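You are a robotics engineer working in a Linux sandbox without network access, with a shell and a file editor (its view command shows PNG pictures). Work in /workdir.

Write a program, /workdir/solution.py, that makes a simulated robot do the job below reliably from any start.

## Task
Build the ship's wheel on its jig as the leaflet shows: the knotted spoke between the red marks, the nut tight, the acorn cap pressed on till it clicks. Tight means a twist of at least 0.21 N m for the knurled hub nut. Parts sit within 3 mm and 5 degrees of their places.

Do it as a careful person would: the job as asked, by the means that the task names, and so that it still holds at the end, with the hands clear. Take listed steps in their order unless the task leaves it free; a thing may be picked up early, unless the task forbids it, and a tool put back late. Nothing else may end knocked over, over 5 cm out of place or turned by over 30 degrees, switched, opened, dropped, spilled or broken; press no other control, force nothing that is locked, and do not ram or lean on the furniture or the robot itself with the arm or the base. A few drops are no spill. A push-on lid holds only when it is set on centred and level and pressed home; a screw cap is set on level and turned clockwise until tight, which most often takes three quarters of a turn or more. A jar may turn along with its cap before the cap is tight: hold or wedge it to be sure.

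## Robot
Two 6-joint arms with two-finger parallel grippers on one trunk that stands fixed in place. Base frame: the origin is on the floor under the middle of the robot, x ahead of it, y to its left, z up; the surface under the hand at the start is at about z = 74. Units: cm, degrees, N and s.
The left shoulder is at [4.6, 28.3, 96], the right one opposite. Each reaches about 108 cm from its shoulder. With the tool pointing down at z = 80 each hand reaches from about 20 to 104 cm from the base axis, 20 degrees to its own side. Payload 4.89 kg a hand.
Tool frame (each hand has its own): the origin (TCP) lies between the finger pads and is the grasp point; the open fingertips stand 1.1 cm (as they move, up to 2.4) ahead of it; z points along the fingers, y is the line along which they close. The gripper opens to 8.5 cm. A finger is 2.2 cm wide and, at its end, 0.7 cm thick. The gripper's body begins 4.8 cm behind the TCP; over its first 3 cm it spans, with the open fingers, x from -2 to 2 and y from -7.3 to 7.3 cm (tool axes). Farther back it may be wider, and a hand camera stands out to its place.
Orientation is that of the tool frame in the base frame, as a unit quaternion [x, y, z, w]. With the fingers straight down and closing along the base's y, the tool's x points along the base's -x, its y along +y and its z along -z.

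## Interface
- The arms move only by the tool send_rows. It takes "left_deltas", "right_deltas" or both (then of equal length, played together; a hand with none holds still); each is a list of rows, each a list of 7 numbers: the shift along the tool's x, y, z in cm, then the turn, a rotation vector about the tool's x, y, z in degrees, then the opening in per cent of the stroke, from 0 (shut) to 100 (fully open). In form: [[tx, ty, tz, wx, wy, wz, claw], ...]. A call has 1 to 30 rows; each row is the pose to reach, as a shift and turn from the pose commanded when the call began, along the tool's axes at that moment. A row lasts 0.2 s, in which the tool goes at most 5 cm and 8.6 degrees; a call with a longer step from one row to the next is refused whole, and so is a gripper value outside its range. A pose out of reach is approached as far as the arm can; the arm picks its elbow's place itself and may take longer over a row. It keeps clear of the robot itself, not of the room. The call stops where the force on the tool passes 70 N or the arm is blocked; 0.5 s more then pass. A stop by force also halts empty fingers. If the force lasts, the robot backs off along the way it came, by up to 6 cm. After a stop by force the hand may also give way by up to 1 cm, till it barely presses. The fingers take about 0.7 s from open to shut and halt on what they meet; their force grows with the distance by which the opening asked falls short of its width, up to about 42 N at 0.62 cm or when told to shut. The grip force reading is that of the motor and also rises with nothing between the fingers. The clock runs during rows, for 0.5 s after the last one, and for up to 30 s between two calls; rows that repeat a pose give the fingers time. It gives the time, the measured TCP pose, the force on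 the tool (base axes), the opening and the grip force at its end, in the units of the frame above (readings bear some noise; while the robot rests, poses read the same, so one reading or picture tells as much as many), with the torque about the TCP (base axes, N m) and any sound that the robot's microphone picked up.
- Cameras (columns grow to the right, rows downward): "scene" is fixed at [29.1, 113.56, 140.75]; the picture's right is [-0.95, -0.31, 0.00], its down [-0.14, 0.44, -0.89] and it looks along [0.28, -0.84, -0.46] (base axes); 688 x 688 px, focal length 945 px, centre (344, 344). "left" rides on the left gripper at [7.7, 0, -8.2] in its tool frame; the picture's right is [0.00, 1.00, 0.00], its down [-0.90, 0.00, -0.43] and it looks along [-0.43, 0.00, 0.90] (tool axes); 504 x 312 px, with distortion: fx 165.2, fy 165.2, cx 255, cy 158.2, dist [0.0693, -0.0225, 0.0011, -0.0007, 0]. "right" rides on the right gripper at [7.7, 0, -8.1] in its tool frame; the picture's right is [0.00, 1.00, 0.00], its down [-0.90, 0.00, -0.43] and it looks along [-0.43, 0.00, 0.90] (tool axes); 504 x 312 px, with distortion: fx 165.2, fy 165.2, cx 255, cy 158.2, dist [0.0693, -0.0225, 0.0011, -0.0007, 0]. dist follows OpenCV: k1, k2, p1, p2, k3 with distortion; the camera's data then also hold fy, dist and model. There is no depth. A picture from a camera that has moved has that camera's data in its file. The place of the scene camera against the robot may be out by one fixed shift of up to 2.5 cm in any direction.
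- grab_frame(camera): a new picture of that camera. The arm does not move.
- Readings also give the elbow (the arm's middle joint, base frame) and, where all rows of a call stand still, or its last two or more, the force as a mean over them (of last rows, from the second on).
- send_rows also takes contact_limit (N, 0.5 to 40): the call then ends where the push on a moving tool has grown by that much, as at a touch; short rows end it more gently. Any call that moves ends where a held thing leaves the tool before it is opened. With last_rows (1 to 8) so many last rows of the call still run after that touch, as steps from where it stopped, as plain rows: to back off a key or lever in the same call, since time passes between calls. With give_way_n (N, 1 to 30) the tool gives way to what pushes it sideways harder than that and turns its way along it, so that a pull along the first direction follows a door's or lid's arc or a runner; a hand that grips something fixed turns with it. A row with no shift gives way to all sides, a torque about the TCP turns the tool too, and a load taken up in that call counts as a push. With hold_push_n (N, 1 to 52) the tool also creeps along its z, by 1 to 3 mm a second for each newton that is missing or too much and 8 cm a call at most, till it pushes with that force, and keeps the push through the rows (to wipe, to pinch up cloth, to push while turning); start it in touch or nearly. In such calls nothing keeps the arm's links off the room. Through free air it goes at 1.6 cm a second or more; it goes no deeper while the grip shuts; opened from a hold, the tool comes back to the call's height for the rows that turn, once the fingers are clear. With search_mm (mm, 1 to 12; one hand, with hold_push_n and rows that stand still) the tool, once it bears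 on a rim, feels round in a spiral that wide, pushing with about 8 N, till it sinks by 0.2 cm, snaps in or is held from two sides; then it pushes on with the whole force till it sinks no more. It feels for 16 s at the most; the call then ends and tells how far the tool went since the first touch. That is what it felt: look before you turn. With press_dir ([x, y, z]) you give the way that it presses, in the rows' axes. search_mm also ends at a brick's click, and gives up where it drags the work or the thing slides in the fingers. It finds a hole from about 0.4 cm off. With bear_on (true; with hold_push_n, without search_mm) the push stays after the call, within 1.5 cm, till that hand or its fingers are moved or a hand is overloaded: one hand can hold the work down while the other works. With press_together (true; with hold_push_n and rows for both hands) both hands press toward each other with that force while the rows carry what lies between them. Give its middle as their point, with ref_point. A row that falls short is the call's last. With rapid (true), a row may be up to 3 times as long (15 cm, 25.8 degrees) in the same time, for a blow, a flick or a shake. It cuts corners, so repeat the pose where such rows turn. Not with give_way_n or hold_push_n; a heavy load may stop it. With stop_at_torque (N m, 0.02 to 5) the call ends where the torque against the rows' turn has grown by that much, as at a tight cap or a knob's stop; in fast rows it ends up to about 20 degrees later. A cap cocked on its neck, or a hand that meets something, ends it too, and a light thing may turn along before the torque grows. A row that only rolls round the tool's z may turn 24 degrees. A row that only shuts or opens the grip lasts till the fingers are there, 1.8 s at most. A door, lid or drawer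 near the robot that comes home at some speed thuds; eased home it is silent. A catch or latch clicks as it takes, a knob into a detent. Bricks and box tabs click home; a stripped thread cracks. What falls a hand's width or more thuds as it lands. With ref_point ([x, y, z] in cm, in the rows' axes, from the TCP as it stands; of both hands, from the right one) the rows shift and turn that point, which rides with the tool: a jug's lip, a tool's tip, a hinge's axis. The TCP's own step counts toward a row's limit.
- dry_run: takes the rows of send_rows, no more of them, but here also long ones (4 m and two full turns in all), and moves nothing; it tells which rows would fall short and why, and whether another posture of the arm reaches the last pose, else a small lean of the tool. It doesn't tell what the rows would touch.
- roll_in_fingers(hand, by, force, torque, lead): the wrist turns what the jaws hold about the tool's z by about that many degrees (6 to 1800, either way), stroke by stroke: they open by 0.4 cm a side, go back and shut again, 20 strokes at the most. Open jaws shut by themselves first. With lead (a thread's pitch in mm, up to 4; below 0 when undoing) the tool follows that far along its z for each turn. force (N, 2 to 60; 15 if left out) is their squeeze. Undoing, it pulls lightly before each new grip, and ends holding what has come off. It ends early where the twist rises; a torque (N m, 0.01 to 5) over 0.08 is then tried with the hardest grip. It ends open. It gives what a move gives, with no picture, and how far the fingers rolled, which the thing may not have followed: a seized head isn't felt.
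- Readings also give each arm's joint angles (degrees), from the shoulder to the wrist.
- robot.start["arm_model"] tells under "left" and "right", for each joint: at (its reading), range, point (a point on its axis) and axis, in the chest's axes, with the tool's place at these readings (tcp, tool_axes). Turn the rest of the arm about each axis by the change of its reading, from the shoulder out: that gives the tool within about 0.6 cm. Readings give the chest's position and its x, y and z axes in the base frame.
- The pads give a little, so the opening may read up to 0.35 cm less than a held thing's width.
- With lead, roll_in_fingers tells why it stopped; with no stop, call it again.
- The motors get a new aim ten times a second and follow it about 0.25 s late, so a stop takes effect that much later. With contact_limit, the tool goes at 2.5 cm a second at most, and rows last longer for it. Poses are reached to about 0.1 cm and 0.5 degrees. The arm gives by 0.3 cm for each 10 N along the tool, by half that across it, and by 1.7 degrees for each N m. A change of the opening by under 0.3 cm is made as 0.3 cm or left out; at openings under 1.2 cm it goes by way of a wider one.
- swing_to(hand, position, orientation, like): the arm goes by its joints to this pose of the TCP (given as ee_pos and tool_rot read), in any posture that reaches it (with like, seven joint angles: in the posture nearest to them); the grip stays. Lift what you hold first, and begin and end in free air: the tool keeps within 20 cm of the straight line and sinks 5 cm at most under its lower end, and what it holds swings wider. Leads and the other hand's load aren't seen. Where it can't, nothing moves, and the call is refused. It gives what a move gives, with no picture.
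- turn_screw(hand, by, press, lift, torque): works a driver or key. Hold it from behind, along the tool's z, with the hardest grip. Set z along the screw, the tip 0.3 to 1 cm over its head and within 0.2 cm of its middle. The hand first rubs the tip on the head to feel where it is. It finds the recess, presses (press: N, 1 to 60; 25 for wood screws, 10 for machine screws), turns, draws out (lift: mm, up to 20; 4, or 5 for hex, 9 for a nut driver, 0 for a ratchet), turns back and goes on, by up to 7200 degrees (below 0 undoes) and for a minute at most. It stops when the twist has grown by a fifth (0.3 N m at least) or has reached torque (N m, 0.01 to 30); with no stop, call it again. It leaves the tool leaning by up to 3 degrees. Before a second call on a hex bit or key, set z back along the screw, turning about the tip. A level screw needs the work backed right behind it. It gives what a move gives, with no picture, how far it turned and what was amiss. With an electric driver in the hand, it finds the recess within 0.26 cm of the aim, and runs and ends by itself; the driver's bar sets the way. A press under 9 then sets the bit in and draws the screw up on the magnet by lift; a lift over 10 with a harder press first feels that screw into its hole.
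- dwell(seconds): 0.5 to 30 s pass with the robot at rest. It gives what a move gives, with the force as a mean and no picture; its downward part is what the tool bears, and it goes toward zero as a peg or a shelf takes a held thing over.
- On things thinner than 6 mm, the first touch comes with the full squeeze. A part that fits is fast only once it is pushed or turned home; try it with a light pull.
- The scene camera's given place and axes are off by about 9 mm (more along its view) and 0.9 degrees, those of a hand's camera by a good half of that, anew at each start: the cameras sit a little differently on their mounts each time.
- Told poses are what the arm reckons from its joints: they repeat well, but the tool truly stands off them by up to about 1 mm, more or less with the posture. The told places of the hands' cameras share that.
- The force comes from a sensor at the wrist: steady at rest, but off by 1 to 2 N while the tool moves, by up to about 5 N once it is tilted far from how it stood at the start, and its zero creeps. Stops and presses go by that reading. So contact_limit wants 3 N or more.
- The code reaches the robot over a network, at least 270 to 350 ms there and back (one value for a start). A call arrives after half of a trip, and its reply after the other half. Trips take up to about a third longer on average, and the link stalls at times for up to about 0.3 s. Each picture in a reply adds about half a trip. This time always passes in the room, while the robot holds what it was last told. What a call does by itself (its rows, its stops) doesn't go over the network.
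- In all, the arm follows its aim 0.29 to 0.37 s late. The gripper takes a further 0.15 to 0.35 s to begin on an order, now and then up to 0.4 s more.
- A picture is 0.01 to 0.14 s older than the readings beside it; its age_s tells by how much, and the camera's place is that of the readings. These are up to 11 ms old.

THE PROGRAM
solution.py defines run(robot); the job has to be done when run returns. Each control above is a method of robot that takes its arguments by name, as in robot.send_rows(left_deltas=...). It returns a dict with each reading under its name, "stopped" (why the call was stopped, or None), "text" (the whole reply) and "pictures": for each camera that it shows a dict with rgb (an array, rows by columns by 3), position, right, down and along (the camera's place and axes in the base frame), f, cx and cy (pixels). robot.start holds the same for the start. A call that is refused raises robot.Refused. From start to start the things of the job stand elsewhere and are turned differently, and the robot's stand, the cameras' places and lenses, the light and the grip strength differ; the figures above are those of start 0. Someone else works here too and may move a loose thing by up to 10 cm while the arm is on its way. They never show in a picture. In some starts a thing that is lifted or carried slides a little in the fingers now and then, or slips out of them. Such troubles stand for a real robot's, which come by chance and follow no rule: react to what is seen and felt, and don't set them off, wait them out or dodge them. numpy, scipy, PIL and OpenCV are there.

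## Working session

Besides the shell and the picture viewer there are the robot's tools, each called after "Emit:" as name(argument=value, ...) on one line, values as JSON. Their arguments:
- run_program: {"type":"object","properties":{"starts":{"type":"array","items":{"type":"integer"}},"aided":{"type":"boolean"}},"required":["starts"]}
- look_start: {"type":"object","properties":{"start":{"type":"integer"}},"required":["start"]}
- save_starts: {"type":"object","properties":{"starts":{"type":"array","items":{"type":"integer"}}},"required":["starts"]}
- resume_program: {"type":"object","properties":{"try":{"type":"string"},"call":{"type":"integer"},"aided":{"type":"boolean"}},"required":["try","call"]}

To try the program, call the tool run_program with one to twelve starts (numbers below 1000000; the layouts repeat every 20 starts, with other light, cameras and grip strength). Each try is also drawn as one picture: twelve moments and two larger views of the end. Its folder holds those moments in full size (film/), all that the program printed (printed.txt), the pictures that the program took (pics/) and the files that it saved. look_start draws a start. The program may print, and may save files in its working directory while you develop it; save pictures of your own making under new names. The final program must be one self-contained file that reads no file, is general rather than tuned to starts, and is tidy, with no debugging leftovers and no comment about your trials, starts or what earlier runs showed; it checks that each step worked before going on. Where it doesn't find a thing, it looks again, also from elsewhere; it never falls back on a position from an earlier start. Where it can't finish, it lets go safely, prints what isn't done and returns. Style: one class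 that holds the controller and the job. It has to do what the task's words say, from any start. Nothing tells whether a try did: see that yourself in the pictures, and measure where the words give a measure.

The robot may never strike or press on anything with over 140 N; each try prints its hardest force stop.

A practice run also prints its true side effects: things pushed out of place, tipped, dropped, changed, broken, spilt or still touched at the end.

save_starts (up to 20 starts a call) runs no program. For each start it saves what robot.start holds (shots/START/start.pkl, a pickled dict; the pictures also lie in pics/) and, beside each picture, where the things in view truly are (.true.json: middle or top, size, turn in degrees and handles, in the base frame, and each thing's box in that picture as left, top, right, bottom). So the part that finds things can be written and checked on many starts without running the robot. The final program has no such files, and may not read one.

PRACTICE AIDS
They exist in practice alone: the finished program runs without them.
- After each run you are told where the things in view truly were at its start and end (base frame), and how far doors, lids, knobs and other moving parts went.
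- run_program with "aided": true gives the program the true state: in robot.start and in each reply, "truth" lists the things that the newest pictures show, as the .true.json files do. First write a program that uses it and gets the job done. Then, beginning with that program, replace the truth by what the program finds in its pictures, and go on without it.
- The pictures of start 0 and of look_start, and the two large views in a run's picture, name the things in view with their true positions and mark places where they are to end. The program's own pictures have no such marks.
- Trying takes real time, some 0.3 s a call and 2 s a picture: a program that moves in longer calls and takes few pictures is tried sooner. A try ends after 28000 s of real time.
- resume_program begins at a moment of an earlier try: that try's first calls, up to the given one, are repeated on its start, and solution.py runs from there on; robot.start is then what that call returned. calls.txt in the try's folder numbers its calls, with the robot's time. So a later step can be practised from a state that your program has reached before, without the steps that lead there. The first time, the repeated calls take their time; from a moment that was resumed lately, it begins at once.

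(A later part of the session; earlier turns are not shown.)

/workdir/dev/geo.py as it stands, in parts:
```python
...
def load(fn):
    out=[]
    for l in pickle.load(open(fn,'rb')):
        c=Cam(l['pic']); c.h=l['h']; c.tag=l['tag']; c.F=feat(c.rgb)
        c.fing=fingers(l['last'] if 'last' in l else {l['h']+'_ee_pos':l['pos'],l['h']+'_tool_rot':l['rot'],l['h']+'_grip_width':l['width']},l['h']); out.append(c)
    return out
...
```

View /workdir/start0/pics/000_scene.png

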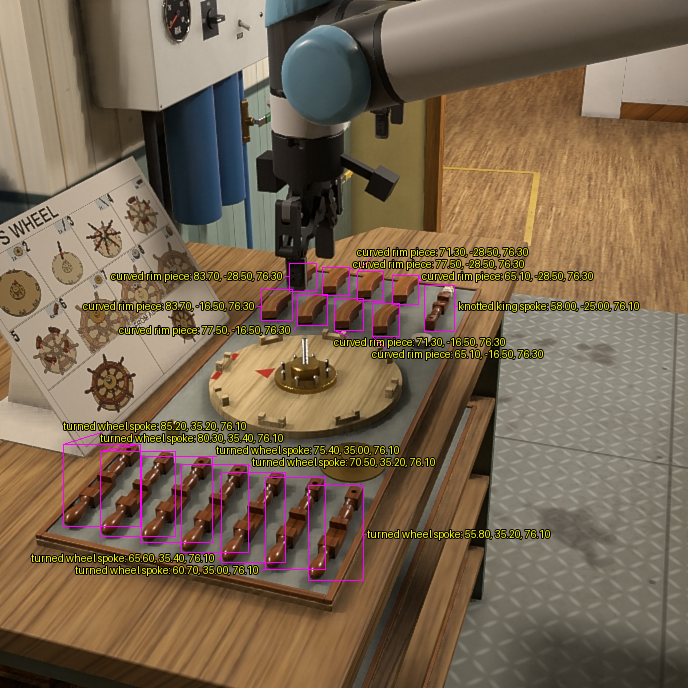

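```bash
cd /workdir; ls runs runs/003_start0 runs/003_start0/pics | head -80; cat tmp/mont.py; python3 -c "
import pickle
for r in ('002','003'):
    L=pickle.load(open(f'runs/{r}_start0/log.pkl','rb'))
    for i,e in enumerate(L): print(r,i,e['tag'],e['h'],[round(x,1) for x in e['pic']['position']],[round(x,2) for x in e['pic']['along']])
"
```

```text
runs:
002_start0
003_start0

runs/003_start0:
calls.txt
film
film.png
log.pkl
pics
printed.txt
solution.py

runs/003_start0/pics:
000_left.json
000_left.png
000_right.json
000_right.png
000_scene.json
000_scene.png
005_left.json
005_left.png
009_left.json
009_left.png
012_left.json
012_left.png
016_left.json
016_left.png
020_left.json
020_left.png
022_left.json
022_left.png
025_left.json
025_left.png
027_left.json
027_left.png
030_left.json
030_left.png
032_left.json
032_left.png
035_left.json
035_left.png
037_left.json
037_left.png
040_left.json
040_left.png
042_left.json
042_left.png
045_left.json
045_left.png
047_left.json
047_left.png
050_left.json
050_left.png
052_left.json
052_left.png
057_left.json
057_left.png
060_left.json
060_left.png
064_left.json
064_left.png
069_left.json
069_left.png
074_left.json
074_left.png
080_right.json
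080_right.png
082_right.json
082_right.png
085_right.json
085_right.png
087_right.json
087_right.png
089_right.json
089_right.png
092_right.json
092_right.png
095_right.json
095_right.png
import sys, pickle, numpy as np, cv2
def mont(ims, out, cols=2, sc=2):
    t=[cv2.resize(a,None,fx=sc,fy=sc,interpolation=cv2.INTER_CUBIC) for a in ims]
    while len(t)%cols: t.append(np.zeros_like(t[0]))
    cv2.imwrite(out,np.vstack([np.hstack(t[i:i+cols]) for i in range(0,len(t),cols)])[:,:,::-1])
if __name__=='__main__':
    L=pickle.load(open(sys.argv[1],'rb'))
    idx=[int(a) for a in sys.argv[4:]]
    mont([L[i]['pic']['rgb'] for i in idx],sys.argv[2],2 if len(idx)>1 else 1,float(sys.argv[3]))
002 0 leaf left [np.float64(75.3), np.float64(20.0), np.float64(97.2)] [np.float64(0.82), np.float64(-0.0), np.float64(-0.57)]
002 1 leaf left [np.float64(71.3), np.float64(19.9), np.float64(90.2)] [np.float64(0.82), np.float64(-0.0), np.float64(-0.57)]
002 2 leaf left [np.float64(75.3), np.float64(8.9), np.float64(97.2)] [np.float64(0.82), np.float64(-0.0), np.float64(-0.57)]
002 3 leaf left [np.float64(71.3), np.float64(9.0), np.float64(90.2)] [np.float64(0.82), np.float64(-0.0), np.float64(-0.57)]
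002 4 leaf left [np.float64(75.3), np.float64(-1.1), np.float64(97.2)] [np.float64(0.82), np.float64(-0.0), np.float64(-0.57)]
002 5 leaf left [np.float64(71.3), np.float64(-1.1), np.float64(90.2)] [np.float64(0.82), np.float64(-0.0), np.float64(-0.57)]
002 6 jig left [np.float64(64.4), np.float64(6.9), np.float64(103.1)] [np.float64(0.43), np.float64(-0.0), np.float64(-0.9)]
002 7 jig left [np.float64(63.3), np.float64(5.9), np.float64(94.2)] [np.float64(0.43), np.float64(-0.0), np.float64(-0.9)]
002 8 jig left [np.float64(65.6), np.float64(0.5), np.float64(94.2)] [np.float64(0.3), np.float64(0.3), np.float64(-0.9)]
002 9 jig left [np.float64(71.0), np.float64(-1.8), np.float64(94.2)] [np.float64(-0.0), np.float64(0.43), np.float64(-0.9)]
002 10 jig left [np.float64(65.6), np.float64(11.3), np.float64(94.2)] [np.float64(0.3), np.float64(-0.3), np.float64(-0.9)]
002 11 jig left [np.float64(71.1), np.float64(13.6), np.float64(94.2)] [np.float64(-0.0), np.float64(-0.43), np.float64(-0.9)]
002 12 jigside left [np.float64(55.3), np.float64(6.0), np.float64(86.2)] [np.float64(0.82), np.float64(-0.0), np.float64(-0.57)]
002 13 parts left [np.float64(55.3), np.float64(20.9), np.float64(90.1)] [np.float64(0.43), np.float64(-0.0), np.float64(-0.9)]
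002 14 parts left [np.float64(80.3), np.float64(23.0), np.float64(90.1)] [np.float64(0.43), np.float64(-0.0), np.float64(-0.9)]
002 15 parts left [np.float64(60.3), np.float64(34.9), np.float64(90.2)] [np.float64(0.43), np.float64(-0.0), np.float64(-0.9)]
002 16 parts left [np.float64(55.8), np.float64(34.9), np.float64(87.7)] [np.float64(0.43), np.float64(-0.0), np.float64(-0.9)]
002 17 parts left [np.float64(50.4), np.float64(34.9), np.float64(87.6)] [np.float64(0.43), np.float64(-0.0), np.float64(-0.9)]
002 18 parts left [np.float64(60.7), np.float64(27.2), np.float64(89.1)] [np.float64(-0.0), np.float64(0.43), np.float64(-0.9)]
002 19 parts left [np.float64(60.8), np.float64(32.2), np.float64(89.2)] [np.float64(-0.0), np.float64(0.43), np.float64(-0.9)]
002 20 parts left [np.float64(43.1), np.float64(35.0), np.float64(83.3)] [np.float64(0.87), np.float64(-0.0), np.float64(-0.49)]
002 21 rparts right [np.float64(58.2), np.float64(-24.9), np.float64(98.2)] [np.float64(0.43), np.float64(-0.0), np.float64(-0.9)]
002 22 rparts right [np.float64(57.2), np.float64(-25.0), np.float64(88.2)] [np.float64(0.43), np.float64(-0.0), np.float64(-0.9)]
002 23 rparts right [np.float64(64.3), np.float64(-16.4), np.float64(88.1)] [np.float64(0.43), np.float64(-0.0), np.float64(-0.9)]
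002 24 rparts right [np.float64(57.2), np.float64(-11.0), np.float64(88.2)] [np.float64(0.43), np.float64(-0.0), np.float64(-0.9)]
002 25 rparts right [np.float64(52.2), np.float64(-16.5), np.float64(88.2)] [np.float64(0.43), np.float64(-0.01), np.float64(-0.9)]
002 26 rparts right [np.float64(65.0), np.float64(-24.2), np.float64(89.1)] [np.float64(-0.0), np.float64(0.43), np.float64(-0.9)]
002 27 rparts right [np.float64(65.0), np.float64(0.7), np.float64(85.3)] [np.float64(-0.0), np.float64(-0.82), np.float64(-0.57)]
003 0 leaf left [np.float64(87.4), np.float64(22.5), np.float64(88.7)] [np.float64(1.0), np.float64(0.0), np.float64(0.01)]
003 1 leaf left [np.float64(87.5), np.float64(12.1), np.float64(88.7)] [np.float64(1.0), np.float64(0.0), np.float64(0.01)]
003 2 leaf left [np.float64(91.0), np.float64(2.2), np.float64(96.6)] [np.float64(1.0), np.float64(0.0), np.float64(0.01)]
003 3 leaf left [np.float64(89.2), np.float64(-7.3), np.float64(97.6)] [np.float64(1.0), np.float64(0.0), np.float64(0.01)]
003 4 jig left [np.float64(63.6), np.float64(6.1), np.float64(94.9)] [np.float64(0.43), np.float64(-0.01), np.float64(-0.9)]
003 5 jig left [np.float64(70.6), np.float64(6.0), np.float64(97.0)] [np.float64(0.43), np.float64(-0.01), np.float64(-0.9)]
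003 6 jig left [np.float64(67.5), np.float64(0.9), np.float64(95.0)] [np.float64(0.22), np.float64(0.37), np.float64(-0.9)]
003 7 jig left [np.float64(73.5), np.float64(0.8), np.float64(95.0)] [np.float64(-0.21), np.float64(0.37), np.float64(-0.9)]
003 8 jig left [np.float64(72.1), np.float64(3.4), np.float64(94.0)] [np.float64(-0.21), np.float64(0.37), np.float64(-0.9)]
003 9 jig left [np.float64(64.6), np.float64(-4.4), np.float64(90.0)] [np.float64(0.39), np.float64(0.67), np.float64(-0.64)]
003 10 jig left [np.float64(57.7), np.float64(6.1), np.float64(89.0)] [np.float64(0.77), np.float64(-0.01), np.float64(-0.64)]
003 11 jig left [np.float64(60.7), np.float64(6.1), np.float64(88.0)] [np.float64(0.87), np.float64(-0.01), np.float64(-0.49)]
003 12 jig left [np.float64(64.7), np.float64(16.4), np.float64(90.0)] [np.float64(0.38), np.float64(-0.67), np.float64(-0.63)]
003 13 jig left [np.float64(67.7), np.float64(11.2), np.float64(95.0)] [np.float64(0.21), np.float64(-0.38), np.float64(-0.9)]
003 14 jig left [np.float64(73.7), np.float64(11.2), np.float64(95.0)] [np.float64(-0.22), np.float64(-0.37), np.float64(-0.9)]
003 15 jig left [np.float64(72.2), np.float64(8.6), np.float64(94.0)] [np.float64(-0.22), np.float64(-0.37), np.float64(-0.9)]
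003 16 jig left [np.float64(71.6), np.float64(4.3), np.float64(97.0)] [np.float64(0.01), np.float64(-0.01), np.float64(-1.0)]
003 17 jig left [np.float64(72.6), np.float64(6.0), np.float64(97.0)] [np.float64(0.01), np.float64(-0.0), np.float64(-1.0)]
003 18 jiglow left [np.float64(54.2), np.float64(6.0), np.float64(83.0)] [np.float64(0.97), np.float64(-0.0), np.float64(-0.25)]
003 19 jiglow left [np.float64(60.2), np.float64(6.0), np.float64(84.0)] [np.float64(0.99), np.float64(-0.0), np.float64(-0.16)]
003 20 platelow left [np.float64(51.2), np.float64(21.1), np.float64(80.9)] [np.float64(0.97), np.float64(-0.01), np.float64(-0.25)]
003 21 caplow left [np.float64(76.2), np.float64(21.5), np.float64(81.9)] [np.float64(0.97), np.float64(-0.01), np.float64(-0.25)]
003 22 spokelow left [np.float64(49.2), np.float64(35.2), np.float64(79.9)] [np.float64(0.97), np.float64(-0.01), np.float64(-0.25)]
003 23 jig right [np.float64(63.5), np.float64(6.0), np.float64(95.0)] [np.float64(0.43), np.float64(-0.0), np.float64(-0.9)]
003 24 jig right [np.float64(70.5), np.float64(6.0), np.float64(97.0)] [np.float64(0.43), np.float64(-0.0), np.float64(-0.9)]
003 25 jig right [np.float64(67.5), np.float64(0.8), np.float64(95.0)] [np.float64(0.21), np.float64(0.37), np.float64(-0.9)]
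003 26 jig right [np.float64(73.5), np.float64(0.8), np.float64(95.0)] [np.float64(-0.22), np.float64(0.37), np.float64(-0.9)]
003 27 jig right [np.float64(72.0), np.float64(3.4), np.float64(94.0)] [np.float64(-0.22), np.float64(0.37), np.float64(-0.9)]
003 28 jig right [np.float64(64.5), np.float64(-4.4), np.float64(90.0)] [np.float64(0.39), np.float64(0.67), np.float64(-0.64)]
003 29 jig right [np.float64(57.5), np.float64(5.9), np.float64(89.0)] [np.float64(0.77), np.float64(-0.0), np.float64(-0.64)]
003 30 jig right [np.float64(60.5), np.float64(5.9), np.float64(88.0)] [np.float64(0.87), np.float64(0.0), np.float64(-0.49)]
003 31 jig right [np.float64(64.4), np.float64(16.3), np.float64(90.0)] [np.float64(0.38), np.float64(-0.67), np.float64(-0.64)]
003 32 jig right [np.float64(67.4), np.float64(11.1), np.float64(95.0)] [np.float64(0.22), np.float64(-0.37), np.float64(-0.9)]
003 33 jig right [np.float64(73.4), np.float64(11.1), np.float64(95.0)] [np.float64(-0.21), np.float64(-0.37), np.float64(-0.9)]
003 34 jig right [np.float64(71.9), np.float64(8.6), np.float64(94.0)] [np.float64(-0.21), np.float64(-0.37), np.float64(-0.9)]
003 35 jig right [np.float64(71.5), np.float64(4.2), np.float64(97.0)] [np.float64(0.0), np.float64(-0.01), np.float64(-1.0)]
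003 36 jig right [np.float64(71.8), np.float64(5.6), np.float64(97.0)] [np.float64(0.01), np.float64(-0.0), np.float64(-1.0)]
003 37 parts right [np.float64(57.5), np.float64(-12.6), np.float64(86.9)] [np.float64(0.43), np.float64(0.0), np.float64(-0.9)]
003 38 parts right [np.float64(65.0), np.float64(-16.6), np.float64(86.8)] [np.float64(0.43), np.float64(0.0), np.float64(-0.9)]
003 39 parts right [np.float64(65.0), np.float64(-28.6), np.float64(86.8)] [np.float64(0.43), np.float64(0.0), np.float64(-0.9)]
003 40 parts right [np.float64(71.0), np.float64(-22.1), np.float64(86.8)] [np.float64(0.43), np.float64(0.0), np.float64(-0.9)]
003 41 parts right [np.float64(58.0), np.float64(-25.1), np.float64(86.8)] [np.float64(0.43), np.float64(0.0), np.float64(-0.9)]
003 42 nutlow right [np.float64(51.0), np.float64(-14.0), np.float64(80.9)] [np.float64(0.97), np.float64(0.0), np.float64(-0.25)]
003 43 rimlow right [np.float64(58.0), np.float64(-16.5), np.float64(80.9)] [np.float64(0.97), np.float64(0.0), np.float64(-0.25)]
003 44 rimlow right [np.float64(58.0), np.float64(-28.6), np.float64(80.9)] [np.float64(0.97), np.float64(0.0), np.float64(-0.25)]
003 45 fingers right [np.float64(58.3), np.float64(-25.0), np.float64(100.0)] [np.float64(0.43), np.float64(-0.0), np.float64(-0.9)]
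003 46 fingers right [np.float64(58.3), np.float64(-25.0), np.float64(100.0)] [np.float64(0.43), np.float64(-0.0), np.float64(-0.9)]
003 47 fingers right [np.float64(58.3), np.float64(-25.0), np.float64(100.0)] [np.float64(0.43), np.float64(-0.0), np.float64(-0.9)]
003 48 fingers right [np.float64(58.3), np.float64(-25.0), np.float64(100.0)] [np.float64(0.43), np.float64(-0.0), np.float64(-0.9)]
```

```bash
cd /workdir; python3 tmp/mont.py runs/003_start0/log.pkl tmp/m.png 1.6 4 10 37 40 46 47; python3 tmp/mont.py runs/002_start0/log.pkl tmp/m2.png 1.6 6 13 14 15 21 22
```

```text
(no output)
```

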